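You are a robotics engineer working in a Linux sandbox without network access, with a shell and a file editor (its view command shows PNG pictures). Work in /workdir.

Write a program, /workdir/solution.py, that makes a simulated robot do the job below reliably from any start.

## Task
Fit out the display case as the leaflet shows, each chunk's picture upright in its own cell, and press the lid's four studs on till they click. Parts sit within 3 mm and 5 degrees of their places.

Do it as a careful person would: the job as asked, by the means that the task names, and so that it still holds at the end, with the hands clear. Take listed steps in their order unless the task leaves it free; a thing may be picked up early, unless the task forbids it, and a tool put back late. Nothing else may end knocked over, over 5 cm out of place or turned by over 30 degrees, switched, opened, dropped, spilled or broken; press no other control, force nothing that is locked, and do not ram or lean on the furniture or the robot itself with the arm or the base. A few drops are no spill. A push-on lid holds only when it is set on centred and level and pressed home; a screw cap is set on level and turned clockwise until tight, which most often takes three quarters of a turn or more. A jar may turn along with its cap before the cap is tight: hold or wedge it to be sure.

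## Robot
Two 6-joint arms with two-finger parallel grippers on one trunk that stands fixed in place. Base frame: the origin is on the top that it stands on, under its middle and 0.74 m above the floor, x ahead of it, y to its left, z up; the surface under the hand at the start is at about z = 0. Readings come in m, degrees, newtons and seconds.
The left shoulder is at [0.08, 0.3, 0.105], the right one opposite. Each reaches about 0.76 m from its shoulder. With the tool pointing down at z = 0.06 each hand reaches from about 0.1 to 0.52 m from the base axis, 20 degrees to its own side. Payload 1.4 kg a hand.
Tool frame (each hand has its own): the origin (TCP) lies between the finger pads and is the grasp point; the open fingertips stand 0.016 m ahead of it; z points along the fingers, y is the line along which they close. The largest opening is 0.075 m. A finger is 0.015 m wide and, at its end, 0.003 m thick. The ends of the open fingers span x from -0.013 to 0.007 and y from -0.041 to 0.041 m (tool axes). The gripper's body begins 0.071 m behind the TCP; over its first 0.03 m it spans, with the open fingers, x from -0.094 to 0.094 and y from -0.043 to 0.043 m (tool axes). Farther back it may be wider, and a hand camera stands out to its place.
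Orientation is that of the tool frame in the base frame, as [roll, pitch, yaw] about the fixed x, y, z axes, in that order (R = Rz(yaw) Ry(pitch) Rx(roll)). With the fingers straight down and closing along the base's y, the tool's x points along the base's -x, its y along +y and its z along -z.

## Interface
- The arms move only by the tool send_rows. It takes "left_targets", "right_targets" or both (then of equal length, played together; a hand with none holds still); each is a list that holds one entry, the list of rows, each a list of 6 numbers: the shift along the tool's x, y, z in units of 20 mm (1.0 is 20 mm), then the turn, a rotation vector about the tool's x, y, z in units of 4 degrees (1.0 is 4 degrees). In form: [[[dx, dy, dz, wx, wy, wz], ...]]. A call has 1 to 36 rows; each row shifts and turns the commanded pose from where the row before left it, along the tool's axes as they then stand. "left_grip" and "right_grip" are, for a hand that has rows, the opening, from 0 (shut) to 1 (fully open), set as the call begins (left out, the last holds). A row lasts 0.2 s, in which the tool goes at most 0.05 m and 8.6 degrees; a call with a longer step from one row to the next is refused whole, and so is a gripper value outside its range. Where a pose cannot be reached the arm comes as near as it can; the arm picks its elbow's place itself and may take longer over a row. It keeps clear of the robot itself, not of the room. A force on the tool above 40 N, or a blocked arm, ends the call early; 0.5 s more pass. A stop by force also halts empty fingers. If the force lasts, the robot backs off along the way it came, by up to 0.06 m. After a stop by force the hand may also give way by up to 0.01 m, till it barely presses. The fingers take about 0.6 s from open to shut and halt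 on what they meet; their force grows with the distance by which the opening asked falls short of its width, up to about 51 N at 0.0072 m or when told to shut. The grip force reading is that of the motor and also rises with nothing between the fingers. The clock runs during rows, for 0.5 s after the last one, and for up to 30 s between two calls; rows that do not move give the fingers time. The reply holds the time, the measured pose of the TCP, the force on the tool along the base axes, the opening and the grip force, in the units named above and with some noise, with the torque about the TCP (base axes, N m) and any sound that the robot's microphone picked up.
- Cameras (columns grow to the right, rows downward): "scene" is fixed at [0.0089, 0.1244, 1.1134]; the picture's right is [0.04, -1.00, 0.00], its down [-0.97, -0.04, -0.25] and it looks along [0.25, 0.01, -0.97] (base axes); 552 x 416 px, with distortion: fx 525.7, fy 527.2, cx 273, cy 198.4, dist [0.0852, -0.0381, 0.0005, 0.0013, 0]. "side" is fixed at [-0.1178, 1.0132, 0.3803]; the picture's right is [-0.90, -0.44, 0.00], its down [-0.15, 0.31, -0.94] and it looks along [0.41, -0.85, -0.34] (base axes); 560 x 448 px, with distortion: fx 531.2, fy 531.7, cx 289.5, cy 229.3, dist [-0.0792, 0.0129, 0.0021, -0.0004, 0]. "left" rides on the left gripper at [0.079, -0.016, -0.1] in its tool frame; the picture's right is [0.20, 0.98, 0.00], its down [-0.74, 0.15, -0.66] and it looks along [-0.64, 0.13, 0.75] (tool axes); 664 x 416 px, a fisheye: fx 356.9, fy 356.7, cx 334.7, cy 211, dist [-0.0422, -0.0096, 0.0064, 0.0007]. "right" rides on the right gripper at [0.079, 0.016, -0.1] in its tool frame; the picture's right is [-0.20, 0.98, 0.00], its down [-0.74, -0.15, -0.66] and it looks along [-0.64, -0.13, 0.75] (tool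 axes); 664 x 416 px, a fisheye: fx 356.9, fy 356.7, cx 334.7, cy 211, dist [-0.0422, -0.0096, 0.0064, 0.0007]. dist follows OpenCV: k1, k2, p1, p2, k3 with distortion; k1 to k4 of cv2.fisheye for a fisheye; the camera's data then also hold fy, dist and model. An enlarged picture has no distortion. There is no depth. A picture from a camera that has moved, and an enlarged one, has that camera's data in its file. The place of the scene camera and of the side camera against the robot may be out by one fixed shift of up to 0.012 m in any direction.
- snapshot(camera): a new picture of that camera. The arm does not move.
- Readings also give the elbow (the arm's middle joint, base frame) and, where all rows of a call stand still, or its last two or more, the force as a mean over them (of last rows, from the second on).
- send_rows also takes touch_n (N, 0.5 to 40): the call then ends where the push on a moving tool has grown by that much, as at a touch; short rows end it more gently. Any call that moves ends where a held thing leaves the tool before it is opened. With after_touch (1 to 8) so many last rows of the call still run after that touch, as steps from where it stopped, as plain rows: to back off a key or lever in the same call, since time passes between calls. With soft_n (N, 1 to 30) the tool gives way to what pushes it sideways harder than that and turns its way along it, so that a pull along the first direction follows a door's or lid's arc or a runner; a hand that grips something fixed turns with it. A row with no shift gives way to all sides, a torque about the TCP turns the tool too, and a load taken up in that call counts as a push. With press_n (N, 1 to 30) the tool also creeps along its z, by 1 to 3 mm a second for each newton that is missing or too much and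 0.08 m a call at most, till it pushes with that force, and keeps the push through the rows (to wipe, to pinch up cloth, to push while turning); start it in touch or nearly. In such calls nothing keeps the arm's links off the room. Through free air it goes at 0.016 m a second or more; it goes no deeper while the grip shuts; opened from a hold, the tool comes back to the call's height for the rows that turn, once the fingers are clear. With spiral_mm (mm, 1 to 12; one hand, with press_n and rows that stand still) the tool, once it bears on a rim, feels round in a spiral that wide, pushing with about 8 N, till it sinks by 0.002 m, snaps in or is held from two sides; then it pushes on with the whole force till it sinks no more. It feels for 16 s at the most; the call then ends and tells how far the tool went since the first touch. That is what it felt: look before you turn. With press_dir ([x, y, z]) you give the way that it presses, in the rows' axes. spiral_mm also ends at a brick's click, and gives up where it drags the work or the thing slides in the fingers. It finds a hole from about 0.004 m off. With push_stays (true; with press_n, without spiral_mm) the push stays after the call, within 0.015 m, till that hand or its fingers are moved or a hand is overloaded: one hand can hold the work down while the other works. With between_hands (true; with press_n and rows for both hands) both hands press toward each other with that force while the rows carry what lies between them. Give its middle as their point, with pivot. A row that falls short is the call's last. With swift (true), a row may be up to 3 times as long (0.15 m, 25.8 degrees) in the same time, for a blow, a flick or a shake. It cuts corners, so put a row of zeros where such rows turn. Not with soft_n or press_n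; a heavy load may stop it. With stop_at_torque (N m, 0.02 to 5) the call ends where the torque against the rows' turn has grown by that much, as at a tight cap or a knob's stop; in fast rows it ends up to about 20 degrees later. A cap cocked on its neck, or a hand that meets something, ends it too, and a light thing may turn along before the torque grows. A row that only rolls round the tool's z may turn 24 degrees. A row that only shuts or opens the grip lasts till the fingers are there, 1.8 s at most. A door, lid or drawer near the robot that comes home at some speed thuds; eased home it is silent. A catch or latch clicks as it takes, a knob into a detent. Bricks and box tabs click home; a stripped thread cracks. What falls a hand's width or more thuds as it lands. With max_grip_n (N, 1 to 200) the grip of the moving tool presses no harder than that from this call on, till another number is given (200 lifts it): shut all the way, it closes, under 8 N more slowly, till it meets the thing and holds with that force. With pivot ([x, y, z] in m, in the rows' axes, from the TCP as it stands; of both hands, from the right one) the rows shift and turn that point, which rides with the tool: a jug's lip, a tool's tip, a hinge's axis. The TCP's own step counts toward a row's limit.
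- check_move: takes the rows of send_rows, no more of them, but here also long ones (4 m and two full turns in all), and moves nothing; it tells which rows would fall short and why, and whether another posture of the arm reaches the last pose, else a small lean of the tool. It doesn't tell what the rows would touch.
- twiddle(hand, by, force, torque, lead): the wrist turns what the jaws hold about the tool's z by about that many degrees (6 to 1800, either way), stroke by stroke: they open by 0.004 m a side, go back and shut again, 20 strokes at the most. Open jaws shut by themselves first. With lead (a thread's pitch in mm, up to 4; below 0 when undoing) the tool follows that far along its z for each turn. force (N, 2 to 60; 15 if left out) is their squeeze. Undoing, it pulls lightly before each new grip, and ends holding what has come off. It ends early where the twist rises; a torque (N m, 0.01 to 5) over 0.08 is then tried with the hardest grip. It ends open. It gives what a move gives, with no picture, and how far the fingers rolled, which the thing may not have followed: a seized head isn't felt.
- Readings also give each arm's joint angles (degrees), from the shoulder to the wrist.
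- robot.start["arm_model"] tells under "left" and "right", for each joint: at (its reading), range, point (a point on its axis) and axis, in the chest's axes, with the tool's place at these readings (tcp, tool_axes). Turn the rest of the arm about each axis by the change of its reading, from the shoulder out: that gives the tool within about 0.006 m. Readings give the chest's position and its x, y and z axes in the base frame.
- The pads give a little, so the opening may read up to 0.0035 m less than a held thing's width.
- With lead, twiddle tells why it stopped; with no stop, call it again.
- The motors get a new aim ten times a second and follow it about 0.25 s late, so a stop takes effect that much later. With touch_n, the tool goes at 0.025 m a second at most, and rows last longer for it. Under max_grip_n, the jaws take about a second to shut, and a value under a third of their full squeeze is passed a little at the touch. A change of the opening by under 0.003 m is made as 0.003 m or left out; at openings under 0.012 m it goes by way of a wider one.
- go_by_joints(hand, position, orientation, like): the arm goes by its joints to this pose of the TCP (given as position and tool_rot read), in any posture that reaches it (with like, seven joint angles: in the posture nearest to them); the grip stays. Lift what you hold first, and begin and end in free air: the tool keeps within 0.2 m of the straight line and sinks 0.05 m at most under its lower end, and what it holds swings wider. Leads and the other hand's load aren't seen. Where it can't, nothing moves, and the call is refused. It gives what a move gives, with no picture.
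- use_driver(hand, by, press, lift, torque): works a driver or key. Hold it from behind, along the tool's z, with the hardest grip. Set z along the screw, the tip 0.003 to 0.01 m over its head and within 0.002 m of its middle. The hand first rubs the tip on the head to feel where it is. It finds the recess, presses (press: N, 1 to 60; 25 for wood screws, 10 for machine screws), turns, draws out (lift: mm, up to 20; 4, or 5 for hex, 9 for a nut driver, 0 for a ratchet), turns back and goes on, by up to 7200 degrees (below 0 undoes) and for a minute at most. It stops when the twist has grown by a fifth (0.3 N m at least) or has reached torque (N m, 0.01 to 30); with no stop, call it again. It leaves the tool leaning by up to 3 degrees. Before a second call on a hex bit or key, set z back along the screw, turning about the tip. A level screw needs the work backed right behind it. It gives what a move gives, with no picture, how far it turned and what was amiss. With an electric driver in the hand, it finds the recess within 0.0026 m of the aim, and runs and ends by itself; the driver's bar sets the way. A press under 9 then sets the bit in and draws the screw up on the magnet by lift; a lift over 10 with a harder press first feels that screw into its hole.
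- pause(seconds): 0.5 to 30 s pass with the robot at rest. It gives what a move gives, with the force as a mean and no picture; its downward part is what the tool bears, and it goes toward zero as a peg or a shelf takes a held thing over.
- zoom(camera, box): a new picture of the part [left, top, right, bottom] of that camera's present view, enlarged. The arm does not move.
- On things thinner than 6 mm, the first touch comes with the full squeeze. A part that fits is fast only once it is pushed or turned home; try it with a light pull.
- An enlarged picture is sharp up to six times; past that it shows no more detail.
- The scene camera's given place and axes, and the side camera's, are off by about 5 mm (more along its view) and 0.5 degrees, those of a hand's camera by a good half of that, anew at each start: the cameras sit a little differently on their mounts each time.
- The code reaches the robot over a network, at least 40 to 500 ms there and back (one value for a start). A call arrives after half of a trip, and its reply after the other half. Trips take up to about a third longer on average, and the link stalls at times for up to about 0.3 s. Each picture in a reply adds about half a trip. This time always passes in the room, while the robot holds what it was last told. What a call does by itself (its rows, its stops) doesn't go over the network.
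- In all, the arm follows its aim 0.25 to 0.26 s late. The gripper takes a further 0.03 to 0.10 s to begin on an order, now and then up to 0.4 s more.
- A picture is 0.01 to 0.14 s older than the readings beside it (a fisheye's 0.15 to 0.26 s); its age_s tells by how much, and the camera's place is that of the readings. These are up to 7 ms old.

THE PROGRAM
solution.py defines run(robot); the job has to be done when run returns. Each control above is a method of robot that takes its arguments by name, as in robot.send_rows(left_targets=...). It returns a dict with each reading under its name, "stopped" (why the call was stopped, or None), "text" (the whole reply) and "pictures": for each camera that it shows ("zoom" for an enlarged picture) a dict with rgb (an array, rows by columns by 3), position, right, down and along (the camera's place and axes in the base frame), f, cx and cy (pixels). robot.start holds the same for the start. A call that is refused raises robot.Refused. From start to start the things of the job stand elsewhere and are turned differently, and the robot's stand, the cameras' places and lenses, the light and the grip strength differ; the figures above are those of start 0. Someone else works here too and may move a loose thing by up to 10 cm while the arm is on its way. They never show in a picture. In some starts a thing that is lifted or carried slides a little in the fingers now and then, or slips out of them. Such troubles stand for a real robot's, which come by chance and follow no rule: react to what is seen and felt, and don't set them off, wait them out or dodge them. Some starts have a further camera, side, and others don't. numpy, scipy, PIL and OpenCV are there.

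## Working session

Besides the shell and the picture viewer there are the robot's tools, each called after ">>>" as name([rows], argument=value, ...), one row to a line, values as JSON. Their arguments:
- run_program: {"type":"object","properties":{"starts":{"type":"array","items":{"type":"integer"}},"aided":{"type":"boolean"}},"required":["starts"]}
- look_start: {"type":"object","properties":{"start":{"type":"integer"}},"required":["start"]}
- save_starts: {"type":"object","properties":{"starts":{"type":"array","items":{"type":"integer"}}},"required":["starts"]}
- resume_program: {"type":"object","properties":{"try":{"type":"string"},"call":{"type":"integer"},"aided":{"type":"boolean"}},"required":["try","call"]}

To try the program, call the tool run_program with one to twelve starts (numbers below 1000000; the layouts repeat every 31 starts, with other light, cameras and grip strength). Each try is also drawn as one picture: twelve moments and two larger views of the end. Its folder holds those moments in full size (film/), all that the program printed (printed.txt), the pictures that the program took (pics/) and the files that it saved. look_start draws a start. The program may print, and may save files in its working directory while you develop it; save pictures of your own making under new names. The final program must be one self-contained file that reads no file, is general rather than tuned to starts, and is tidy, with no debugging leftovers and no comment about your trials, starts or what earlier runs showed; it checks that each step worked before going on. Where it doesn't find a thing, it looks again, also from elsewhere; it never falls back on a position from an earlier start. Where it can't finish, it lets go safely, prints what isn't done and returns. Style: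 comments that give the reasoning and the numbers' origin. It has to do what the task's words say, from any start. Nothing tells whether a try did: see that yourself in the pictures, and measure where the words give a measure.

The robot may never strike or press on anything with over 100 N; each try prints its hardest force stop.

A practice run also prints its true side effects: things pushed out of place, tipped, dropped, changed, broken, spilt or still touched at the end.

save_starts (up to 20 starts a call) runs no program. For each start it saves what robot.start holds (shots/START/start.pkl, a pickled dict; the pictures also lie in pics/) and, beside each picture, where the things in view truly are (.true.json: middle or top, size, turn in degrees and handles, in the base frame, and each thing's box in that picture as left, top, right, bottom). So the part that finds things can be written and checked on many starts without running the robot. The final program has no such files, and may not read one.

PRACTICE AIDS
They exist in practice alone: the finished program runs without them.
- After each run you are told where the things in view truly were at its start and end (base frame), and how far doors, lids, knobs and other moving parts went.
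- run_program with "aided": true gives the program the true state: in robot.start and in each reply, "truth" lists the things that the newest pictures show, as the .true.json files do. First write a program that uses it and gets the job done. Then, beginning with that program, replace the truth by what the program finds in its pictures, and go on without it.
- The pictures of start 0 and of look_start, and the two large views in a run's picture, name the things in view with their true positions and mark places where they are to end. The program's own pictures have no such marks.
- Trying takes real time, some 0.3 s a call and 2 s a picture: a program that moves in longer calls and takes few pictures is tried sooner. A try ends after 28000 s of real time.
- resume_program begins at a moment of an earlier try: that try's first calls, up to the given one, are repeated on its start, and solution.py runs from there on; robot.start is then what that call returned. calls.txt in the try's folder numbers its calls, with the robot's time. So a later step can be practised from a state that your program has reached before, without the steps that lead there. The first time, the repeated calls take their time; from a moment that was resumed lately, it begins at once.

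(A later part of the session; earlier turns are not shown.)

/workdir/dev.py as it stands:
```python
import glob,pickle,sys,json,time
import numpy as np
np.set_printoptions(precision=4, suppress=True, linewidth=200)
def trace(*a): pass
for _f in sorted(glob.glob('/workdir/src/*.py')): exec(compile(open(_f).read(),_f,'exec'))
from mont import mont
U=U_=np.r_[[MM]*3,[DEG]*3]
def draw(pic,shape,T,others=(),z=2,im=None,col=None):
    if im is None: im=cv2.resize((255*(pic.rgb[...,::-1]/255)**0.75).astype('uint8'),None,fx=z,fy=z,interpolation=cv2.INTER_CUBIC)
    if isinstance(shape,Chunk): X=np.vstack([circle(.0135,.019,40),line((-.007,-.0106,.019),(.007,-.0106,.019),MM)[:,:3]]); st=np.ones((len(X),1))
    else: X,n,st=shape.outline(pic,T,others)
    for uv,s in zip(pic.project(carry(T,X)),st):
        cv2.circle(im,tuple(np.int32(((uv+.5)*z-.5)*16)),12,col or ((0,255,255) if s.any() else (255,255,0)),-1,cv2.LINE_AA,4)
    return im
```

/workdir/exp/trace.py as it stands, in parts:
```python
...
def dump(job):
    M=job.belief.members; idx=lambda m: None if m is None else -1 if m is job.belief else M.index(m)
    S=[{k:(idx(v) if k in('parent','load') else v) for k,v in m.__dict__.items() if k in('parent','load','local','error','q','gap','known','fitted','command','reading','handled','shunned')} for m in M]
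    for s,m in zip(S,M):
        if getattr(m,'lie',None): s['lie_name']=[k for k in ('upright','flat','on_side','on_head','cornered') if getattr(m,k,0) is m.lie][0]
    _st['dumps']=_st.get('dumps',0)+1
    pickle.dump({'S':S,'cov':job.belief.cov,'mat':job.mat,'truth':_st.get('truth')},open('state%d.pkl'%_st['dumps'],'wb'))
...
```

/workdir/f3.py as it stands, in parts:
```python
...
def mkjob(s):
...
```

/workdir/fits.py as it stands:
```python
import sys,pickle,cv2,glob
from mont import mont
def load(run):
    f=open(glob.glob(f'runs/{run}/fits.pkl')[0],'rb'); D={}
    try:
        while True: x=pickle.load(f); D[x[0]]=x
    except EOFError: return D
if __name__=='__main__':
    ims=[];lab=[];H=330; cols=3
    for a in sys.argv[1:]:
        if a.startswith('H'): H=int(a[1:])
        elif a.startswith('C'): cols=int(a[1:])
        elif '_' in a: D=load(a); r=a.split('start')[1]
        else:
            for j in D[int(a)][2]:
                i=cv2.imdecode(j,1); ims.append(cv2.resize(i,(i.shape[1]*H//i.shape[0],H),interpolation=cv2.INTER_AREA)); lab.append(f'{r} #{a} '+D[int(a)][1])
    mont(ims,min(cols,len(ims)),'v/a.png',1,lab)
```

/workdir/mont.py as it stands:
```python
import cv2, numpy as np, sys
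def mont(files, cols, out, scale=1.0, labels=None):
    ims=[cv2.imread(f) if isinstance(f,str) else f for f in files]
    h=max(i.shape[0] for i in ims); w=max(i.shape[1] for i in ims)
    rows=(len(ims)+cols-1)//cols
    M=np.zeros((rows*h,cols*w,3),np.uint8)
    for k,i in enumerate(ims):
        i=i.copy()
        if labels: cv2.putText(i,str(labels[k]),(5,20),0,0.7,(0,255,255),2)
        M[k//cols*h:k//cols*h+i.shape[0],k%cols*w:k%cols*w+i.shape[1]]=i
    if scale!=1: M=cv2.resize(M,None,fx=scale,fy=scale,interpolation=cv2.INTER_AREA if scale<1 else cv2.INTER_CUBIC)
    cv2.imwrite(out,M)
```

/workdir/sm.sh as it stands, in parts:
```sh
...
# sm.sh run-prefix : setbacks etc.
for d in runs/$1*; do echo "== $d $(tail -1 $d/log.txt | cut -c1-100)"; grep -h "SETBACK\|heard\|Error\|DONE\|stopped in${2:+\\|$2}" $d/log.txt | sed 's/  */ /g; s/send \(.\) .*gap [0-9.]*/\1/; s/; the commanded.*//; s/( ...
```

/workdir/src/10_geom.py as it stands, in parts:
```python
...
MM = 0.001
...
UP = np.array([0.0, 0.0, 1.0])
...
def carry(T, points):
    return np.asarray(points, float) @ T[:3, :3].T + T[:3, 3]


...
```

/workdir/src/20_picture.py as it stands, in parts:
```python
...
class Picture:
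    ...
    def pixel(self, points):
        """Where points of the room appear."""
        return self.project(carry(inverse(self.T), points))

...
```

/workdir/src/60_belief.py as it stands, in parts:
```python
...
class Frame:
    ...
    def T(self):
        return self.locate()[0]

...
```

```bash
cd /workdir && awk '$2>=345 && $2<=362' runs/036_start64/log.txt | grep -v "share 0.[0-3]" | cut -c1-200 | sed 's/ sd \[.*//' | head -70; for s in 64 71; do grep -B5 "RESULT MISSED" runs/036_start$s/log.txt | cut -c1-170; done
```

```text
 974 345   send r 5 {'right_grip': 0.69} [ 176.1 -229.    27.8] F [0.19, 0.01, 0.59] gap 0.052 
 976 346   send r 10 {} [ 157.2 -226.4   98.7] F [0.19, -0.69, -1.19] gap 0.052 
 976 346 plan purple chunk at [ 0.19 -0.21  0.  ] taking 0.55 direct 0.83 right tilt 5 None
 979 347   send r 17 {'right_grip': 0.69} [ 184.5 -235.   107. ] F [0.25, 0.74, 0.8] gap 0.052 
 981 348   fit#273 purple chunk right 1 share 0.57 n 2285 d [ -8.54  -1.17   1.05  -0.2    0.41 -10.02]
 981 348   fit#274 purple chunk right 1 share 0.58 n 2285 d [ -8.56  -2.04  -0.61  -0.21  -0.24 -11.77]
 983 349   send r 8 {} [ 189.1 -228.4   45.2] F [0.1, 0.35, 0.7] gap 0.052 
 984 350   fit#276 purple chunk right 1 share 0.40 n 2285 d [ -1.96  -3.55  -2.86   0.47  -0.79 -16.59]
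 997 350   fit#278 purple chunk right 1 share 0.40 n 2285 d [-0.15  0.22 -0.13  0.04 -0.04 -0.49]
 997 350   fit#279 purple chunk right 1 share 0.68 n 69 d [-5.63  2.07 -0.31  0.03  0.01 -4.3 ]
 997 350   fit#280 purple chunk right 1 share 0.69 n 67 d [  0.16   2.22   1.79 -23.28  -0.01   0.02]
 997 350   fit#281 purple chunk right 1 share 0.71 n 69 d [ 0.16  6.57  5.03 19.21 -0.01  0.  ]
 997 350   fit#282 purple chunk right 1 share 0.79 n 80 d [-0.33 -5.42  8.31 -1.29  0.04  0.03]
 997 350   fit#283 purple chunk right 1 share 0.76 n 78 d [-0.19 -7.17  0.63  8.97 -0.    0.02]
 997 350   fit#284 purple chunk right 1 share 0.72 n 70 d [ -0.01  -8.94  -1.66 -18.58  -0.01   0.  ]
 997 350   fit#285 purple chunk right 1 share 0.75 n 73 d [ 0.16 -0.21 -4.21 20.4   0.02 -0.  ]
 997 350   fit#286 purple chunk right 1 share 0.80 n 81 d [ -0.23   1.2   -7.6  -15.12  -0.01  -0.01]
 997 350   fit#287 purple chunk right 1 share 0.76 n 78 d [-0.22  7.7  -0.21 -9.63  0.01 -0.02]
 998 350   fit#291 purple chunk right 1 share 0.43 n 8 d [-10.93  -2.19   1.96   1.89   3.12  -1.07]
 998 350   fit#293 purple chunk right 1 share 0.63 n 23 d [  0.09   0.22   1.76 -11.63  -2.58  -1.62]
 998 350   fit#295 purple chunk right 1 share 0.47 n 15 d [-0.64  0.87  2.31  7.18 -1.54  0.54]
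 998 350   fit#297 purple chunk right 1 share 0.84 n 23 d [ -0.51   1.93   7.19 -10.89  -3.6    1.08]
 998 350   fit#299 purple chunk right 1 share 0.55 n 14 d [-0.49 -1.11  0.37  5.67 -1.48 -1.7 ]
 998 350   fit#301 purple chunk right 1 share 0.60 n 22 d [ 0.08 -3.66 -2.26 -8.11 -0.1  -0.16]
 998 350   fit#303 purple chunk right 1 share 0.57 n 15 d [-0.06  2.2  -3.53 13.27 -2.73 -0.61]
 998 350   fit#305 purple chunk right 1 share 0.87 n 24 d [  2.3   -0.13  -6.02 -12.06   5.42  -0.98]
 998 350   fit#307 purple chunk right 1 share 0.53 n 16 d [-1.51  2.2  -2.55 -2.49 -5.1   1.65]
 998 350   fit#309 purple chunk right 1 share 0.61 n 22 d [  4.62   4.4   -0.    -0.     0.   -29.57]
 998 350   fit#310 purple chunk right 1 share 0.63 n 28 d [-0.07  3.24  2.01  5.38  0.02 -0.01]
 998 350   fit#311 purple chunk right 1 share 0.62 n 16 d [ 0.01 -1.02 -2.62 -5.33  0.01 -0.  ]
 998 350   fit#312 purple chunk right 1 share 0.67 n 26 d [-0.05  0.55  1.34  0.3  -0.    0.  ]
 998 350   fit#313 purple chunk right 1 share 0.72 n 26 d [ -0.08  -1.86  -3.12 -28.77  -0.01   0.01]
 998 350   fit#314 purple chunk right 1 share 0.63 n 28 d [-0.06 -2.08 -2.05  4.67 -0.02  0.  ]
 999 350   fit#315 purple chunk right 1 share 0.64 n 16 d [ 0.01 -0.48  3.5  -8.46 -0.    0.  ]
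 999 350   fit#316 purple chunk right 1 share 0.64 n 26 d [-0.03 -0.79 -1.26 -0.68  0.   -0.  ]
 999 350   fit#317 purple chunk right 1 share 0.63 n 25 d [ -0.02  -3.26   1.21 -31.66  -0.    -0.  ]
 999 350 FOUND purple chunk ['on_side'] [ 189.51 -217.62   16.51] z [-0.14 -0.99  0.  ] x [-0. -0. -1.] TRUE [([0.176, -0.22, 0.017], 179.0, 34)]
 999 350 SETBACK#3 the purple chunk was not where it had been @ install place fetch take sight_part sight expect
1008 351   send r 9 {} [ 189.9 -230.   105.8] F [-0.61, 0.13, -0.74] gap 0.052 
1008 351 plan purple chunk at [ 0.19 -0.21  0.02] taking 2.92 direct 2.92 right tilt 25 None
1008 351 refused right [-24.67 -31.9  140.92  78.59 -23.89  71.75]
1009 351 plan purple chunk at [ 0.19 -0.21  0.02] taking 0.00 direct 4.38 right tilt 0 [ 0.18 -0.17]
1010 352   send r 4 {'right_grip': 0.72} [ 187.2 -227.7  107.5] F [0.15, -0.28, -0.69] gap 0.0551 
1011 353   fit#318 purple chunk right 1 share 0.78 n 80 d [-0.82  0.38  0.77 -0.8   0.01  0.08]
1011 353   fit#319 purple chunk right 1 share 0.80 n 81 d [-0.28  0.25  0.18 -0.03 -0.01  0.02]
1011 353   fit#320 purple chunk right 1 share 0.60 n 2285 d [ -5.34   5.42  -0.35  -0.05  -0.05 -93.6 ]
1011 353   fit#321 purple chunk right 1 share 0.62 n 60 d [ 5.15  0.48 -0.01  0.01  0.01 -6.64]
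1012 353   fit#322 purple chunk right 1 share 0.80 n 81 d [-0.28  0.18  0.18 -0.44 -0.01  0.02]
1012 353   fit#323 purple chunk right 1 share 0.64 n 64 d [-0.16  3.16 -3.09 24.34 -0.02  0.01]
1012 353   fit#324 purple chunk right 1 share 0.85 n 82 d [  0.07   0.68   3.78 -11.59   0.01  -0.  ]
1012 353   fit#325 purple chunk right 1 share 0.85 n 83 d [ 0.19  4.08  6.05 30.54 -0.02  0.01]
1012 353   fit#326 purple chunk right 1 share 0.80 n 81 d [-0.31 -0.03 -0.15  0.77  0.01 -0.02]
1012 353   fit#327 purple chunk right 1 share 0.68 n 68 d [-0.31  3.75  4.32 25.47  0.02 -0.03]
1012 353   fit#328 purple chunk right 1 share 0.87 n 85 d [  0.13  -4.1   -3.42 -11.5   -0.01   0.01]
1012 353   fit#329 purple chunk right 1 share 0.83 n 81 d [ 0.19  5.17 -3.93 29.98  0.02 -0.01]
1012 353 FOUND purple chunk ['upright'] [ 195.75 -214.01    9.51] z [0. 0. 1.] x [-0.98  0.18  0.  ] TRUE [([0.176, -0.22, 0.017], 179.0, 34)]
1012 353 SETBACK#4 the purple chunk was not where it had been @ install place fetch take sight_part expect
1012 353 plan purple chunk at [ 0.2  -0.21  0.  ] taking 0.55 direct 0.83 right tilt 5 None
1014 354   send r 4 {'right_grip': 0.69} [ 191.  -234.6  106.6] F [0.25, 0.54, 1.0] gap 0.052 
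1014 355   fit#330 purple chunk right 1 share 0.58 n 2285 d [-0.31 -0.78 -0.2  -0.07 -0.06 -1.2 ]
1014 355   fit#331 purple chunk right 1 share 0.57 n 2285 d [-0.17 -1.93 -2.78  0.22 -0.77 -7.51]
1016 356   send r 8 {} [ 191.7 -229.7   45.2] F [-0.24, 0.21, 1.05] gap 0.052 
1017 357   fit#333 purple chunk right 1 share 0.40 n 2285 d [ -0.58  -4.17  -3.8    0.68  -1.08 -13.15]
1029 357   fit#336 purple chunk right 1 share 0.66 n 67 d [-4.55  2.05  0.18 -0.02 -0.02 -9.55]
1029 357   fit#337 purple chunk right 1 share 0.70 n 68 d [ -0.03   1.25   2.41 -24.07   0.01  -0.  ]
1029 357   fit#338 purple chunk right 1 share 0.68 n 66 d [-0.18  5.11  4.73 19.75  0.03 -0.  ]
1029 357   fit#339 purple chunk right 1 share 0.79 n 81 d [ -0.12  -6.35   7.87 -13.64   0.01   0.  ]
1029 357   fit#340 purple chunk right 1 share 0.75 n 72 d [-0.12 -6.88  1.23 11.03 -0.02  0.01]
1029 357   fit#341 purple chunk right 1 share 0.69 n 67 d [ -0.15  -8.28  -2.24 -18.25  -0.01   0.01]
1029 357   fit#342 purple chunk right 1 share 0.72 n 70 d [ 0.07  0.49 -4.23 19.56  0.   -0.  ]
1299 439   send r 7 {} [ 345.6 -212.2  107.4] F [-0.75, 0.29, -0.48] gap 0.0401 
1299 440   fit#623 case right 1 share 0.89 n 489 d [-0.96 -0.12  0.3  -0.01  0.13 -0.21] sd [0.34 0.12 0.28 0.16 0.13 0.09]
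1299 440   fit#624 lid right 1 share 0.45 n 101 d [-1.89 -3.17 -2.24 -0.21  0.51  0.13] sd [0.88 0.33 0.55 0.36 0.2  0.17]
1300 440   fit#625 lid right 1 share 0.44 n 88 d [-18.63 -10.24  -0.56   0.28   0.23   0.07] sd [0.49 0.19 0.29 0.3  0.35 0.21]
1300 440 LEFT lid [-0.  -0.  11.5  0.   0.   0. ] max 11.5 TRUE [-15.8 -13.2  18.5] yaw 2 tilt 2
1300 440 RESULT MISSED 20 [([0.339, -0.203, 0.054], -77.0, 2)] [([0.323, -0.19, 0.024], 101.0, 0)]
 983 353   send l 7 {} [351.1 196.  112.4] F [-0.62, 0.4, -0.72] gap 0.0403 
 984 354   fit#222 case left 1 share 0.91 n 600 d [-0.4  -0.35 -0.57 -0.23  0.11 -0.02] sd [0.14 0.16 0.25 0.17 0.13 0.09]
 984 354   fit#223 lid left 1 share 0.40 n 99 d [ 4.27  3.38 -0.28  0.03 -0.44  0.02] sd [0.32 0.15 0.48 0.38 0.26 0.12]
 984 354   fit#224 lid left 1 share 0.40 n 97 d [10.54  4.41 -1.08 -0.11 -0.15  0.01] sd [0.27 0.16 0.45 0.37 0.28 0.17]
 984 354 LEFT lid [ 0.   0.  11.5  0.   0.   0. ] max 11.5 TRUE [ 5.  -0.6 22.5] yaw 6 tilt 6
 984 354 RESULT MISSED 5 [([0.351, 0.195, 0.058], 103.0, 6)] [([0.351, 0.2, 0.024], -83.0, 0)]
```

```bash
cd /workdir && awk '$2>=333 && $2<=345' runs/036_start64/log.txt | cut -c1-170 | sed 's/ sd \[.*//'; echo ...; awk '$2>=382 && $2<=402' runs/036_start64/log.txt | grep -v "case right" | cut -c1-170 | sed 's/ sd \[.*//' | head -50; export OMP_NUM_THREADS=1; python fits.py 036_start64 273 276 624 625 036_start71 223 224 H330 C2
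```

```text
 949 333   send r 17 {'right_grip': 0.69} [ 417.2 -623.5   99.1] F [-1.95, 1.27, -0.36] gap 0.052 
 950 334   fit#270 purple chunk right 1 share 0.94 n 2285 d [ 1.41 -0.72  0.34  0.14 -0.02 -0.34]
 951 335   send r 8 {} [ 426.9 -635.4   43. ] F [-1.49, 1.3, 0.1] gap 0.052 
 952 336   fit#271 purple chunk right 1 share 0.92 n 2285 d [ 0.48  0.47  0.57  0.17  0.14 -0.09]
 953 337   send r 7 {} [ 434.2 -645.1   19. ] F [-1.4, 1.34, 0.36] gap 0.052 
 954 338   send r 4 {} [ 434.1 -644.1   17.2] F [1.8, -1.27, 3.5] gap 0.052 
 954 338 at grasp [-0.11  0.57  2.04 -0.01 -0.18 -0.06]
 956 339   send r 5 {'right_grip': 0.0} [ 433.  -644.9   18.3] F [0.08, -0.36, 0.76] gap 0.0292 
 959 340   send r 11 {} [ 416.1 -624.7   95.9] F [-0.26, 0.23, -1.14] gap 0.0292 
 964 341   send r 19 {} [ 152.8 -219.5  101.8] F [0.28, 0.13, 0.17] gap 0.029 
 966 342   fit#272 purple chunk right 1 share 0.90 n 2279 d [-1.   -0.3   1.64  0.47  0.93  0.04]
 966 342 in hand purple chunk [  0.99   0.33  19.34 177.23  -0.04 -30.75]
 969 343   send r 14 {} [ 174.8 -231.7   24.9] F [-3.25, -2.06, 33.82] gap 0.029 
 972 344   send r 7 {'press_n': 2} [ 177.1 -229.7   27.8] F [-0.4, -0.93, 7.68] gap 0.0292 
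 974 345   send r 5 {'right_grip': 0.69} [ 176.1 -229.    27.8] F [0.19, 0.01, 0.59] gap 0.052 
...
1151 382   send r 25 {'right_grip': 0.72} [ 170.9 -229.5  105.4] F [0.58, -0.25, 0.8] gap 0.0551 
1152 383   fit#548 purple chunk right 1 share 0.72 n 73 d [-0.56  2.39 -2.24 -8.98  0.17  0.34]
1154 384   send r 7 {} [ 176.4 -227.2   55.2] F [0.05, -0.07, 0.63] gap 0.0551 
1155 385   fit#549 purple chunk right 1 share 0.78 n 79 d [-0.93  0.99 -1.49 -4.5   0.2   0.23]
1157 386   send r 8 {} [ 174.3 -228.3   24.5] F [0.66, -0.71, 0.13] gap 0.0551 
1157 386 at grasp [ 0.8   0.52  0.01  0.14 -0.06 -0.25]
1158 387   send r 5 {'right_grip': 0.0} [ 174.6 -228.8   24.3] F [-0.13, -0.09, 1.82] gap 0.0392 
1161 388   send r 10 {} [ 177.6 -228.6  100.3] F [-0.83, -0.82, -1.17] gap 0.0392 
1167 389   send r 29 {} [ 180.8 -218.7  110.2] F [0.65, 0.3, 0.25] gap 0.0392 
1168 390   fit#550 purple chunk right 1 share 0.95 n 81 d [ 0.31 -0.73 -0.65 -0.7  -0.04 -0.26]
1168 390 in hand purple chunk [ 11.65  -0.62   9.42  -0.13 -89.92  -0.07]
1172 391   send r 13 {} [ 183.7 -221.9   33.2] F [-1.5, 4.29, 20.21] gap 0.0392 
1175 392   send r 7 {'press_n': 2} [ 184.1 -222.1   34.2] F [-0.48, 0.72, 2.22] gap 0.0392 
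1178 393   send r 5 {'right_grip': 0.72} [ 186.7 -220.    34.4] F [1.05, 0.53, 4.66] gap 0.0542 
1180 394   send r 10 {} [ 187.5 -218.7  104.7] F [-0.42, -1.22, -0.73] gap 0.0542 
1184 395   send r 28 {} [ 238.6 -458.9  155.5] F [0.44, 0.28, 0.07] gap 0.0542 
1210 401   fit#551 purple chunk scene 1 share 0.02 n 2285 d [20.07  8.11  4.79 -2.27  5.1  -3.56]
1210 401   fit#552 purple chunk scene 1 share 0.87 n 2285 d [ 0.27  0.16  0.04  0.   -0.    3.83]
1210 401   fit#553 purple chunk scene 1 share 0.87 n 2285 d [ 0.39 -0.09  0.23  0.01  0.01  4.02]
1210 401   fit#554 purple chunk scene 1 share 0.94 n 92 d [ 0.84 -1.28 -0.05  0.02 -0.01  4.63]
1210 401   fit#555 purple chunk scene 1 share 0.71 n 69 d [ 0.26  0.27 -0.71 -1.58 -0.02 -0.01]
1210 401   fit#556 purple chunk scene 1 share 0.85 n 85 d [-0.02 -0.87  2.7  -9.93 -0.02  0.  ]
1210 401   fit#557 purple chunk scene 1 share 0.87 n 85 d [-0.06  0.4   1.5   5.05 -0.    0.  ]
1210 401   fit#558 purple chunk scene 1 share 0.76 n 74 d [-0.18  2.06  1.11 12.67 -0.03  0.  ]
1210 401   fit#559 purple chunk scene 1 share 0.72 n 70 d [ 0.25 -0.84  0.78 -1.87  0.03  0.01]
1210 401   fit#560 purple chunk scene 1 share 0.86 n 86 d [-0.03 -2.3  -2.4  -9.55  0.02  0.  ]
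1210 401   fit#561 purple chunk scene 1 share 0.87 n 85 d [-0.01  1.21 -1.32  5.33 -0.    0.  ]
1210 401   fit#562 purple chunk scene 1 share 0.76 n 74 d [-0.19  2.02 -0.69 12.84  0.03 -0.  ]
1210 401   fit#563 purple chunk scene 1 share 0.87 n 2285 d [-0.5   0.76 -0.4  -0.01 -0.02 -7.89]
1210 401   fit#564 purple chunk scene 1 share 0.93 n 91 d [ 1.87 -0.04 -0.09  0.01 -0.   29.89]
1210 401   fit#565 purple chunk scene 1 share 0.80 n 78 d [ 0.24  1.87  3.48  0.89 -0.02 -0.01]
1210 401   fit#566 purple chunk scene 1 share 0.87 n 85 d [ -0.05  -1.55   1.33 -16.7   -0.01   0.  ]
1210 401   fit#567 purple chunk scene 1 share 0.85 n 82 d [-0.13  1.21 -0.15  3.81 -0.03  0.  ]
1210 401   fit#568 purple chunk scene 1 share 0.73 n 71 d [-0.1   2.45  0.93 13.75 -0.02  0.  ]
1210 401   fit#569 purple chunk scene 1 share 0.81 n 78 d [ 0.23 -0.78 -3.45  4.83  0.02  0.01]
1210 401   fit#570 purple chunk scene 1 share 0.88 n 88 d [ -0.11  -3.05  -1.52 -12.79   0.01  -0.01]
1210 401   fit#571 purple chunk scene 1 share 0.86 n 84 d [-0.11  0.07  0.16  4.54  0.02 -0.  ]
1210 401   fit#572 purple chunk scene 1 share 0.73 n 71 d [-0.07  1.78 -0.42 13.28  0.01 -0.  ]
1211 401   fit#573 purple chunk scene 1 share 0.13 n 2285 d [-15.55  -4.98  -1.64   2.13  -5.12 -83.19]
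1211 401   fit#574 purple chunk scene 1 share 0.48 n 46 d [ 2.65 -7.55  2.24 10.21  0.58  4.73]
1211 401   fit#575 purple chunk scene 1 share 0.51 n 50 d [-1.09 -9.67  2.57 -9.28  6.59  1.45]
1211 401   fit#576 purple chunk scene 1 share 0.50 n 49 d [-0.02 -2.71 -1.5  33.64  1.12 -0.02]
1211 401   fit#577 purple chunk scene 1 share 0.53 n 25 d [ 0.04 -2.06  7.84  7.76  0.01 -0.  ]
1211 401   fit#578 purple chunk scene 1 share 0.49 n 47 d [  0.17   2.74  -1.86 -11.01  -3.01   0.43]
1211 401   fit#579 purple chunk scene 1 share 0.27 n 26 d [ 0.02  6.07 -0.77  6.77 -2.09  0.12]
1211 401   fit#580 purple chunk scene 1 share 0.31 n 30 d [ 0.52  6.16 -2.34 -9.81  2.4   0.45]
1211 401   fit#581 purple chunk scene 1 share 0.27 n 26 d [-0.19 -1.18 -1.76 21.91 -5.48  0.27]
1211 401   fit#582 purple chunk scene 1 share 0.60 n 29 d [ 0.09  0.73 -8.97  6.55 -0.01  0.  ]
1211 401   fit#583 purple chunk scene 1 share 0.45 n 44 d [ 1.51 -5.28 -6.61 -2.84 -6.55  0.13]
1211 401   fit#584 purple chunk scene 1 share 0.42 n 40 d [ 0.16 -2.68  0.19 20.43  2.45 -0.42]
```

View /workdir/v/a.png

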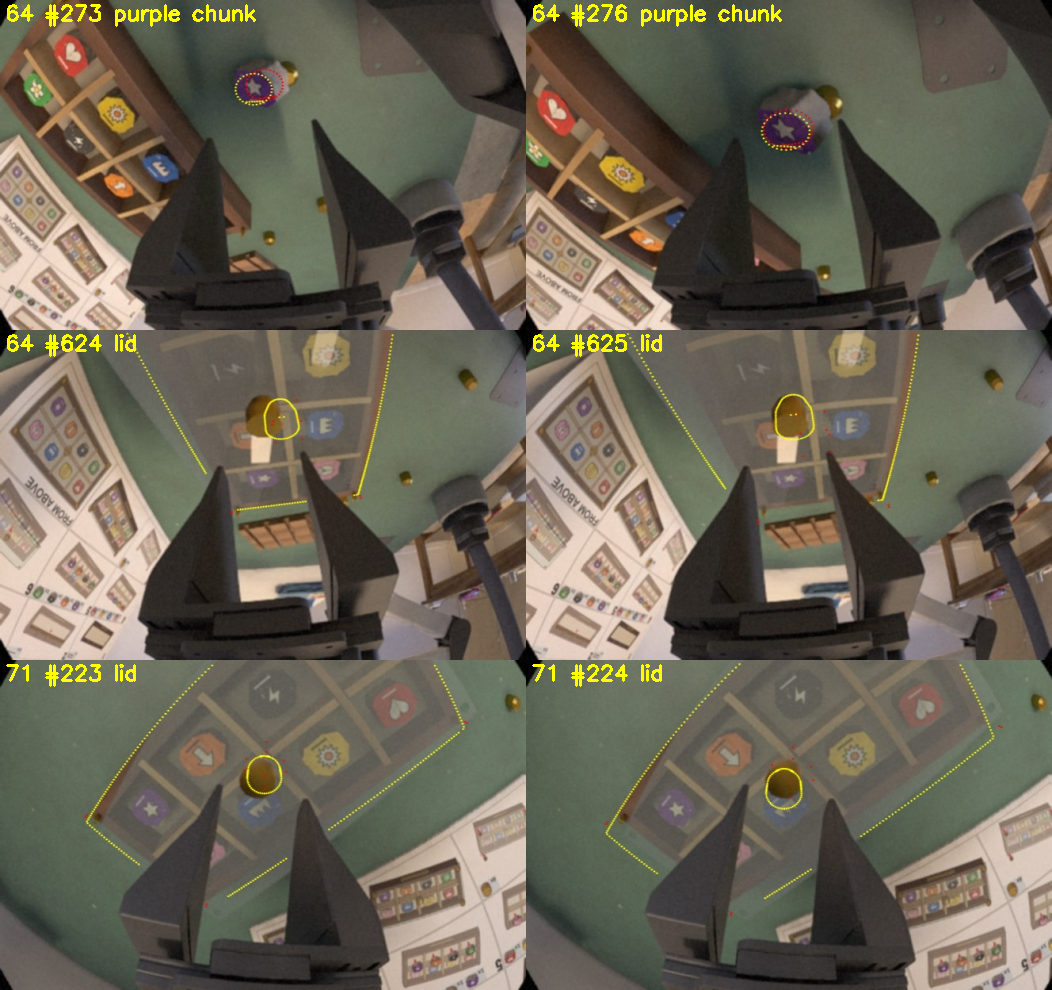

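```bash
cd /workdir && for d in runs/036*; do grep -B2 "LEFT lid" $d/log.txt | grep -v "^--" | sed 's/.*share \([0-9.]* n [0-9]*\).*/\1/; s/.*TRUE/TRUE/' | paste - - - ; done; for s in 64 73 75 76; do echo == $s; grep "plan stud\|stud 4 scene\|SETB.*stud" runs/036_start$s/log.txt | sed 's/ d \[.*//' | cut -c1-120 | head -24; done; cat f3.py; sed -n 1,75p src/45_find.py
```

```text
0.45 n 101	0.44 n 88	TRUE [-15.8 -13.2  18.5] yaw 2 tilt 2
0.94 n 186	0.41 n 79	TRUE [ 0.   0.  12.5] yaw 0 tilt 0
0.40 n 99	0.40 n 97	TRUE [ 5.  -0.6 22.5] yaw 6 tilt 6
0.79 n 174	0.38 n 98	TRUE [-0.1 -1.  12.5] yaw 0 tilt 0
0.69 n 151	0.99 n 192	TRUE [ 6.   0.2 23.5] yaw 0 tilt 0
0.95 n 194	0.35 n 68	TRUE [-0.   0.  12.5] yaw 0 tilt 0
0.41 n 90	0.56 n 114	TRUE [-15.9 -16.1  18.5] yaw 0 tilt 2
0.87 n 213	0.42 n 96	TRUE [ 0.1 -1.  12.5] yaw 0 tilt 0
0.68 n 139	0.86 n 161	TRUE [-0.1  4.1 22.5] yaw -1 tilt 0
0.91 n 169	0.35 n 62	TRUE [ 0.2  1.  12.5] yaw -1 tilt 0
0.29 n 49	0.40 n 65	TRUE [15.5 14.5 18.5] yaw -5 tilt 2
0.84 n 204	0.28 n 66	TRUE [ 0.   0.  12.5] yaw 0 tilt 0
0.41 n 92	0.56 n 106	TRUE [-19.  -11.2  18.5] yaw -2 tilt 2
0.84 n 179	0.40 n 95	TRUE [ 0.   0.  12.5] yaw -1 tilt 0
== 64
  91  22   fit#32 stud 4 scene 1 share 0.27 n 18
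  92  22   fit#33 stud 4 scene 1 share 0.41 n 27
  92  22   fit#34 stud 4 scene 1 share 0.27 n 18
  92  22   fit#35 stud 4 scene 1 share 0.17 n 11
  92  22   fit#36 stud 4 scene 1 share 0.15 n 10
  92  22   fit#37 stud 4 scene 1 share 0.20 n 10
1382 464 plan stud 1 at [ 0.46  0.15 -0.  ] taking 0.05 direct 0.08 left tilt 5 None
1517 511 plan stud 2 at [ 0.16 -0.04 -0.  ] taking 0.00 direct 0.00 right tilt 0 None
1599 541 plan stud 3 at [ 0.24  0.01 -0.  ] taking 0.00 direct 0.00 right tilt 0 None
1730 572 plan stud 4 at [0.27 0.17 0.  ] taking 5.34 direct 7.43 left tilt 45 None
1737 575 SETBACK#13 the stud 4 was not where it had been @ install place fetch take sight_part sight expect
1739 576 plan stud 4 at [ 0.23 -0.01  0.  ] taking 0.05 direct 0.13 right tilt 5 None
1772 599   fit#715 stud 4 scene 1 share 0.05 n 3
1772 599   fit#716 stud 4 scene 1 share 0.00 n 0
1772 599   fit#717 stud 4 scene 1 share 0.00 n 0
1772 599   fit#718 stud 4 scene 1 share 0.03 n 1
1772 599   fit#719 stud 4 scene 1 share 0.00 n 0
1772 599   fit#720 stud 4 scene 1 share 0.00 n 0
1779 602 SETBACK#14 the stud 4 was not where it had been @ install place fetch take sight_part sight
1780 602 plan stud 4 at [ 0.26  0.06 -0.  ] taking 5.30 direct 7.39 right tilt 45 None
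1786 605 SETBACK#15 the stud 4 was not where it had been @ install place fetch take sight_part sight expect
1788 606 plan stud 4 at [0.37 0.09 0.  ] taking 3.51 direct 3.51 right tilt 25 None
1818 619 SETBACK#16 the stud 4 was not where it had been @ install place fetch take sight_part sight
1819 619 plan stud 4 at [ 0.26  0.06 -0.  ] taking 1.79 direct 2.02 left tilt 15 None
== 73
  83  22   fit#16 stud 4 scene 1 share 0.74 n 53
  83  22   fit#17 stud 4 scene 1 share 0.67 n 48
1180 413 plan stud 1 at [ 0.54  0.53 -0.  ] taking 1.29 direct 1.94 left tilt 25 None
1294 462 plan stud 2 at [ 0.42  0.32 -0.  ] taking 0.00 direct 0.00 left tilt 0 None
1357 487 plan stud 3 at [ 0.39  0.04 -0.  ] taking 0.07 direct 0.17 left tilt 5 None
1416 513 plan stud 4 at [ 0.39  0.04 -0.  ] taking 0.07 direct 0.10 left tilt 5 None
1419 515 SETBACK#2 the stud 4 was not where it had been @ install place fetch take sight_part sight expect
1419 515 plan stud 4 at [ 0.4   0.15 -0.  ] taking 0.00 direct 0.00 left tilt 0 None
== 75
  85  22   fit#22 stud 4 scene 1 share 0.26 n 17
  85  22   fit#23 stud 4 scene 1 share 0.00 n 0
  85  22   fit#24 stud 4 scene 1 share 0.00 n 0
  85  22   fit#25 stud 4 scene 1 share 0.17 n 11
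  85  22   fit#26 stud 4 scene 1 share 0.15 n 10
  85  22   fit#27 stud 4 scene 1 share 0.00 n 0
1127 460 plan stud 1 at [ 0.44  0.29 -0.  ] taking 0.00 direct 0.00 left tilt 0 None
1196 488 plan stud 2 at [ 0.47  0.38 -0.  ] taking 0.00 direct 0.00 left tilt 0 None
1250 514 plan stud 3 at [ 0.23  0.23 -0.  ] taking 0.05 direct 0.08 left tilt 5 None
1316 543 plan stud 4 at [0.2  0.04 0.  ] taking 0.00 direct 0.00 left tilt 0 None
1349 565   fit#334 stud 4 scene 1 share 0.00 n 0
1349 565   fit#335 stud 4 scene 1 share 0.00 n 0
1349 565   fit#336 stud 4 scene 1 share 0.00 n 0
1349 565   fit#337 stud 4 scene 1 share 0.15 n 10
1349 565   fit#338 stud 4 scene 1 share 0.15 n 10
1349 565   fit#339 stud 4 scene 1 share 0.15 n 10
1357 568 SETBACK#3 the stud 4 was not where it had been @ install place fetch take sight_part sight
1358 568 plan stud 4 at [ 0.13 -0.4   0.  ] taking 3.35 direct 4.28 right tilt 30 None
1365 572   fit#344 stud 4 scene 1 share 0.85 n 16
1385 588   fit#345 stud 4 scene 1 share 0.88 n 58
1385 588   fit#346 stud 4 scene 1 share 0.00 n 0
1385 588 SETBACK#4 the stud 4 was not where it had been @ install place fetch take sight_part sight
1385 588 plan stud 4 at [ 0.21  0.3  -0.  ] taking 0.00 direct 0.00 left tilt 0 None
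== 76
  93  22   fit#30 stud 4 scene 1 share 0.39 n 26
  93  22   fit#31 stud 4 scene 1 share 0.51 n 33
  93  22   fit#32 stud 4 scene 1 share 0.00 n 0
  93  22   fit#33 stud 4 scene 1 share 0.46 n 30
  93  22   fit#34 stud 4 scene 1 share 0.17 n 11
  93  22   fit#35 stud 4 scene 1 share 0.51 n 33
1238 426 plan stud 1 at [0.44 0.53 0.  ] taking 0.14 direct 0.16 left tilt 5 None
1345 455 plan stud 2 at [ 0.44  0.44 -0.  ] taking 0.00 direct 0.00 left tilt 0 None
1458 495 plan stud 3 at [0.31 0.32 0.  ] taking 0.00 direct 0.00 left tilt 0 None
1569 537 SETBACK#2 no hand can reach the stud 4 @ install place fetch drag_clear
1570 537 plan stud 4 at [0.41 0.27 0.  ] taking 0.00 direct 0.00 left tilt 0 None
from f1 import *
import dev,os
class R: pass
FL=[]
def tr(kind,*a):
    if kind=='fit': FL.append('%s %.2f'%(a[0].name[:3],a[4].share))
    elif kind=='nameplate': FL.append('NP %.2f'%a[2])
def mkjob(s):
    dev.trace=tr
    f=sorted(glob.glob(f'runs/*_start{s}/over.pkl')); r=R()
    if f:
        d=pickle.load(open(f[-1],'rb')); m=Picture.__new__(Picture); m.__dict__=d['mos']; m.rgb=m.rgb.astype('float32')
    else:
        d=pickle.load(open(f'runs/010_start{s}/log.pkl','rb')); m=load(s); m.camera='scene'; m.shows_arms=False
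    r.start=d['start']; job=Job(r)
    for a,q in zip(job.arms,d['q']): a.q=q
    job.mat=mat_bounds(m); job.m=m
    miss=[t.name for t in job.things if t not in job.dividers and not job.find(t,m)]; job.read_nameplate(m)
    return job,miss
def one(s):
    t0=time.time(); FL.clear(); job,miss=mkjob(s); T=truth(s%31) if s<31 else job.robot.start['truth']
    E=np.array([(t.T[:2,3]-x['centre'][:2])/MM for t in job.chunks+[job.case,job.lid] if t.known for x in T if x['name'].split()[0 if 'chunk' in t.name else -1]==t.name.split()[0]])
    return f'{s} {time.time()-t0:.0f}s miss {miss} err {E.mean(0).round()} +-{np.abs(E-E.mean(0)).max():.0f} '+' '.join(f for f in FL if float(f.split()[1])<2)
if __name__=='__main__':
    from multiprocessing import Pool
    cv2.setNumThreads(1)
    for l in Pool(2).imap(one,map(int,sys.argv[1:])): print(l)
# ---------------------------------------------------------------- finding things anywhere in a picture

TABLE = np.array([[-0.08, -0.85], [0.8, 0.9]])      # corners of all that the arms could reach


def mosaic(whole, tiles, scale=2.6):
    """One sharp picture from enlarged parts of a camera's view, each exposed like the whole view."""
    result = copy.copy(whole)
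    result.model, result.width, result.height = None, int(whole.width * scale), int(whole.height * scale)
    result.focal, result.centre = whole.focal * scale * 0.96, (whole.centre + 0.5) * scale - 0.5
    pixels = np.stack(np.meshgrid(np.arange(result.width), np.arange(result.height)), -1)
    uv = whole.project(result.rays(pixels))
    result.rgb = whole.sample(uv) * whole.inside(uv, 0)[..., None]
    for tile in tiles:
        corners = result.project(tile.rays([[2, 2], [tile.width - 2, tile.height - 2]]))
        (left, top), (right, bottom) = np.maximum(corners, 0).astype(int)
        part = slice(top, bottom), slice(left, right)
        sharp = tile.sample(tile.project(result.rays(pixels[part])))
        result.rgb[part] = sharp * np.median((result.rgb[part] + 1) / (sharp + 1), (0, 1))
    return result


def from_above(picture, z, pitch, area=TABLE):
    """A grid of points at height z, their tints with the picture's colour cast taken out, and which show."""
    x, y = (np.arange(low, high, pitch) for low, high in area.T)
    points = np.stack(np.broadcast_arrays(x[:, None], y[None], z), -1)
    uv = picture.pixel(points)
    some = tint(picture.rgb[::8, ::8]).reshape(-1, 3)
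    greenest = some[np.argsort(np.abs(some[:, :2] - TINTS[MAT, :2] + 0.1).sum(1))[:len(some) // 4]]
    tints, shows = tint(picture.sample(uv)) - np.median(greenest, 0), picture.inside(uv)
    # The light also changes from place to place; the mat round about tells how.
    weight = likeness(tints, 0, (0.07, 0.1, 0.6)) * shows
    sums = cv2.blur(np.dstack([tints * weight[..., None], weight]), (int(0.15 / pitch),) * 2)
    return points, tints - sums[..., :3] / (sums[..., 3:] + 0.03) + TINTS[MAT], shows


def likeness(tints, to, leeway):
    return np.exp(-0.5 * (((tints - to) / leeway) ** 2).sum(-1))


def mat_like(tints):
    return np.clip((-0.04 - tints[..., 0]) / 0.1, 0, 1) * (np.abs(tints[..., 1] - TINTS[MAT, 1]) < 0.3)


def not_mat(tints):
    return 1 - likeness(tints, TINTS[MAT], (0.11, 0.17, 0.9))


def wood_like(tints):
    return np.clip((tints[..., 0] - 0.08) / 0.15, 0, 1) * np.clip((-0.1 - tints[..., 1]) / 0.12, 0, 1)


def pine_like(tints):
    return likeness(tints, TINTS[PINE], (0.15, 0.18, 0.4))


def brass_like(tints):
    return np.clip((-0.38 - tints[..., 1]) / 0.25, 0, 1) * (np.abs(tints[..., 0] - 0.15) < 0.35)


def pale(tints):
    return np.clip((tints[..., 2] - 4.5) / 0.3, 0, 1) * np.clip((tints[..., 0] + 0.18) / 0.06, 0, 1)


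def within(x, y, half_x, half_y):
    return (np.abs(x) < half_x) & (np.abs(y) < half_y)


def between(r, inner, outer):
    return (r >= inner) & (r < outer)


# A stencil lists what a thing looks like from above: (a test of the tint, a region in mm, its weight).

def case_stencil(x, y):
```

```bash
cd /workdir && export OMP_NUM_THREADS=1 && sed -n 75,135p src/45_find.py && for d in runs/03[2346]_start*; do echo -n "${d:5} "; awk '/ plan /{exit} /fit#.* stud /{k=$4" "$5" "$6; if($9>b[k])b[k]=$9; if(!(k in o)){o[k]=++n; K[n]=k}} END{for(i=1;i<=n;i++){split(K[i],a," "); printf "%s%s:%s ",a[2],substr(a[3],1,1),b[K[i]]}; print ""}' $d/log.txt; done
```

```text
def case_stencil(x, y):
    rim = within(x, y, 146, 72) & ~within(x, y, 133, 59)
    return [(wood_like, rim, 0.5), (not_mat, rim, 0.6), (pale, rim, -0.5), (pale, within(x, y, 125, 50), 0.3),
            (not_mat, within(x, y, 165, 90) & ~within(x, y, 150, 76), -0.5)]


def rack_stencil(x, y):
    tops = within(x, y, 137, 3.5) | (within(x, (y + 16) % 32 - 16, 63, 3.5) & between(y, -112, 0))
    around = within(x, y + 48, 165, 90) & ~within(x, y, 142, 10) & ~within(x, y + 48, 70, 66)
    return [(wood_like, tops, 0.7), (wood_like, within(x, y + 48, 52, 58), 0.3), (wood_like, around, -0.7)]


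def slat_stencil(half_x, half_y, x, y):
    slat, around = within(x, y, half_x, half_y), within(x, y, half_x + 12, half_y + 13) & ~within(x, y, half_x + 3, half_y + 4)
    return [(pine_like, slat, 1.0), (pine_like, around, -0.8), (mat_like, slat, -0.5)]


def leaflet_stencil(x, y):
    beside = within(x, np.abs(y) - 230, 10, 14)
    return [(pale, within(x - 8, y, 6, 208), 1.0), (pale, within(x + 12, y, 10, 215), -1.0), (pale, beside, -0.7),
            (mat_like, within(x + 12, y, 10, 215), 0.3), (mat_like, within(x - 45, y, 35, 120), -1.0)]


def brass_stencil(x, y):
    r = np.hypot(x, y)
    around = between(r, 16, 22)
    return [(brass_like, r < 9, 0.6), (not_mat, r < 7, 0.4), (brass_like, around, -0.5), (not_mat, around, -0.4)]


def chunk_stencil(x, y):
    r = np.hypot(x, y)
    return [(not_mat, r < 15, 1.0), (mat_like, r < 6, -0.3), (not_mat, between(r, 22, 27), -0.8)]


def sweep(picture, stencil, z, half, pitch, yaws=(0.0,), area=TABLE):
    """Slide and turn a stencil (reaching half metres each way) over the view from above.
    Gives the poses where it fits at all, the best first."""
    points, tints, shows = from_above(picture, z, pitch, area)
    flat = level_grid(int(half / pitch), pitch / MM, 0).transpose(1, 0, 2)
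    layers, best, best_yaw = {}, np.full(shows.shape, -9.0, np.float32), np.zeros(shows.shape)
    for yaw in yaws:
        x, y, _ = np.moveaxis(flat @ about(2, yaw), -1, 0)
        score = 0
        for test, region, weight in stencil(x, y):
            if test not in layers:
                layers[test] = (test(tints) * shows).astype(np.float32)
            score = score + cv2.filter2D(layers[test], -1, region * weight / region.sum(), borderType=cv2.BORDER_CONSTANT)
        best_yaw[score > best] = yaw
        best = np.maximum(best, score)
    apart_by = np.ones((2 * int(min(half / 2, 0.03) / pitch) + 1,) * 2, np.uint8)
    peaks = (best == cv2.dilate(best, apart_by)) & (best > 0.2)
    return [standing(*points[peaks][k, :2], best_yaw[peaks][k]) for k in np.argsort(-best[peaks])[:80]]


@functools.lru_cache(2)
def chunks_in(picture, *area):
    """For each lump of the right size, the best first: how well which chunk's picture matches, where and at what turn."""
    chunks, found = [Chunk(colour) for colour in CHUNKS], []
    for lump in sweep(picture, chunk_stencil, CHUNK_HEIGHT / 2, 0.027, 3 * MM, area=np.reshape(area, (2, 2)))[:40]:
        matches = [chunk.search(picture, inverse(picture.T) @ lump, 0.013, np.arange(0, 360, 12) * DEG) for chunk in chunks]
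        k = np.argmax([score for _, score in matches])
032_start1 1s:1.00 2s:1.00 3s:0.88 4s:0.56 
032_start11 1s:1.00 2s:1.00 3s:0.98 4s:0.91 
032_start15 1s:0.98 2s:0.86 3s:0.88 4s:0.70 
032_start18 1s:0.85 2s:0.83 3s:0.88 4s:0.80 
032_start19 1s:1.00 2s:0.79 3s:0.93 4s:0.72 
032_start2 1s:0.80 2s:0.47 3s:0.30 4s:0.30 3l:0.99 4l:0.97 
032_start28 1s:0.88 2s:0.80 3s:0.77 4s:0.56 
032_start3 1s:0.85 2s:0.77 3s:0.52 4s:0.50 
032_start4 1s:1.00 2s:1.00 3s:1.00 4s:0.93 
032_start5 1s:0.95 2s:0.97 3s:0.95 4s:0.89 
032_start6 1s:1.00 2s:1.00 3s:0.98 4s:0.82 
032_start8 1s:1.00 2s:1.00 3s:0.67 4s:0.65 
033_start19 1s:1.00 2s:0.79 3s:0.93 4s:0.72 
033_start47 1s:1.00 2s:0.85 3s:0.76 4s:0.76 
033_start48 1s:0.89 2s:0.91 3s:0.83 4s:0.61 
033_start51 1s:1.00 2s:0.97 3s:0.76 4s:0.83 
033_start52 1s:1.00 2s:1.00 3s:0.88 4s:0.53 
033_start54 1s:0.98 2s:0.88 3s:0.74 4s:0.71 
033_start55 1s:0.94 2s:0.89 3s:0.82 4s:0.80 
033_start57 1s:0.92 2s:0.91 3s:0.47 4s:0.50 
033_start58 1s:0.84 2s:0.70 3s:0.48 4s:0.50 
033_start6 1s:1.00 2s:1.00 3s:0.98 4s:0.82 
033_start60 1s:0.86 2s:0.86 3s:0.85 4s:0.82 
033_start61 1s:1.00 2s:1.00 3s:1.00 4s:0.07 4l:1.00 
034_start19 1s:1.00 2s:0.79 3s:0.93 4s:0.72 
034_start51 1s:1.00 2s:0.97 3s:0.76 4s:0.81 
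034_start62 1s:0.83 2s:0.77 3s:0.70 4s:0.52 
034_start63 1s:1.00 2s:0.86 3s:0.85 4s:0.52 
034_start64 1s:0.86 2s:0.38 3s:0.38 4s:0.38 2l:0.94 3l:0.66 4l:0.63 
034_start65 1s:0.97 2s:0.92 3s:0.94 4s:0.82 
034_start66 1s:0.95 2s:1.00 3s:0.94 4s:0.45 
034_start67 1s:0.97 2s:1.00 3s:1.00 4s:0.97 
034_start68 1s:1.00 2s:1.00 3s:1.00 4s:0.74 
034_start69 1s:1.00 2s:1.00 3s:0.80 4s:0.56 
034_start70 1s:1.00 2s:0.89 3s:0.82 4s:0.46 
034_start71 1s:1.00 2s:1.00 3s:1.00 4s:1.00 
036_start64 1s:0.86 2s:0.41 3s:0.41 4s:0.41 2l:0.95 3l:0.66 4l:0.91 
036_start71 1s:1.00 2s:1.00 3s:1.00 4s:1.00 
036_start72 1s:0.89 2s:0.88 3s:0.65 4s:0.55 
036_start73 1s:1.00 2s:1.00 3s:0.75 4s:0.74 
036_start74 1s:0.88 2s:0.55 3s:0.53 4s:0.45 
036_start75 1s:1.00 2s:1.00 3s:0.88 4s:0.26 4r:0.61 
036_start76 1s:0.80 2s:0.67 3s:0.52 4s:0.51 
036_start77 1s:1.00 2s:0.89 3s:0.88 4s:0.82 
```

```bash
cd /workdir && export OMP_NUM_THREADS=1 && cat > t9.py <<'E'
from f3 import *
def one(s):
    S=[]
    def tr2(kind,*a):
        if kind=='fit' and a[0].name.startswith('stud'): S.append((a[0].name,a[4].share,a[4].count))
    import f3; f3.tr=tr2
    job,miss=f3.mkjob(s); m=job.m; m.T=job.cameras['scene'].T; out=[]
    for t in job.studs:
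        sh=max([x[1:] for x in S if x[0]==t.name and x[2]>=20] or [(0,0)])
        if t.known:
            uv=m.pixel(carry(t.T,8*MM*UP)); im=cv2.getRectSubPix((255*(m.rgb[...,::-1]/255)**0.75).astype('uint8'),(64,64),tuple(map(float,uv)))
            out.append((sh[0],s,cv2.resize(im,(128,128),interpolation=cv2.INTER_CUBIC),t.T[:2,3]))
    return s,miss,out
if __name__=='__main__':
    from multiprocessing import Pool
    cv2.setNumThreads(1); A=[]
    for s,miss,out in Pool(2).imap(one,map(int,sys.argv[1:])):
        A+=out
        if miss: print(s,miss)
    A.sort(key=lambda a:a[0]); pickle.dump(A,open('/tmp/A.pkl','wb')); A=A[:56]
    mont([a[2] for a in A],8,'v/a.png',1,['%d %.2f'%(a[1],a[0]) for a in A])
E
time python t9.py $(ls runs/*/over.pkl | sed 's/.*start//; s/.over.pkl//' | sort -nu)
```

```text
2 ['stud 2', 'stud 3', 'stud 4']
4 ['red chunk', 'yellow chunk', 'blue chunk', 'pink chunk', 'green chunk', 'black chunk', 'orange chunk', 'purple chunk', 'lid']
5 ['red chunk']
14 ['stud 4']
19 ['rack', 'red chunk', 'yellow chunk', 'blue chunk', 'pink chunk', 'green chunk', 'black chunk', 'orange chunk', 'purple chunk']
23 ['stud 4']
24 ['black chunk', 'orange chunk']
29 ['stud 4']
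47 ['blue chunk']
51 ['red chunk', 'yellow chunk', 'blue chunk', 'pink chunk', 'green chunk', 'black chunk', 'orange chunk', 'purple chunk', 'lid']
54 ['green chunk']
57 ['stud 4']
61 ['stud 4']
62 ['red chunk']
64 ['stud 2', 'stud 3', 'stud 4']
67 ['red chunk']
71 ['yellow chunk']
73 ['red chunk', 'yellow chunk', 'pink chunk', 'green chunk', 'black chunk', 'purple chunk']
75 ['stud 4']
76 ['leaflet']
77 ['yellow chunk']
real	9m1.718s
user	17m38.696s
sys	0m2.022s
```

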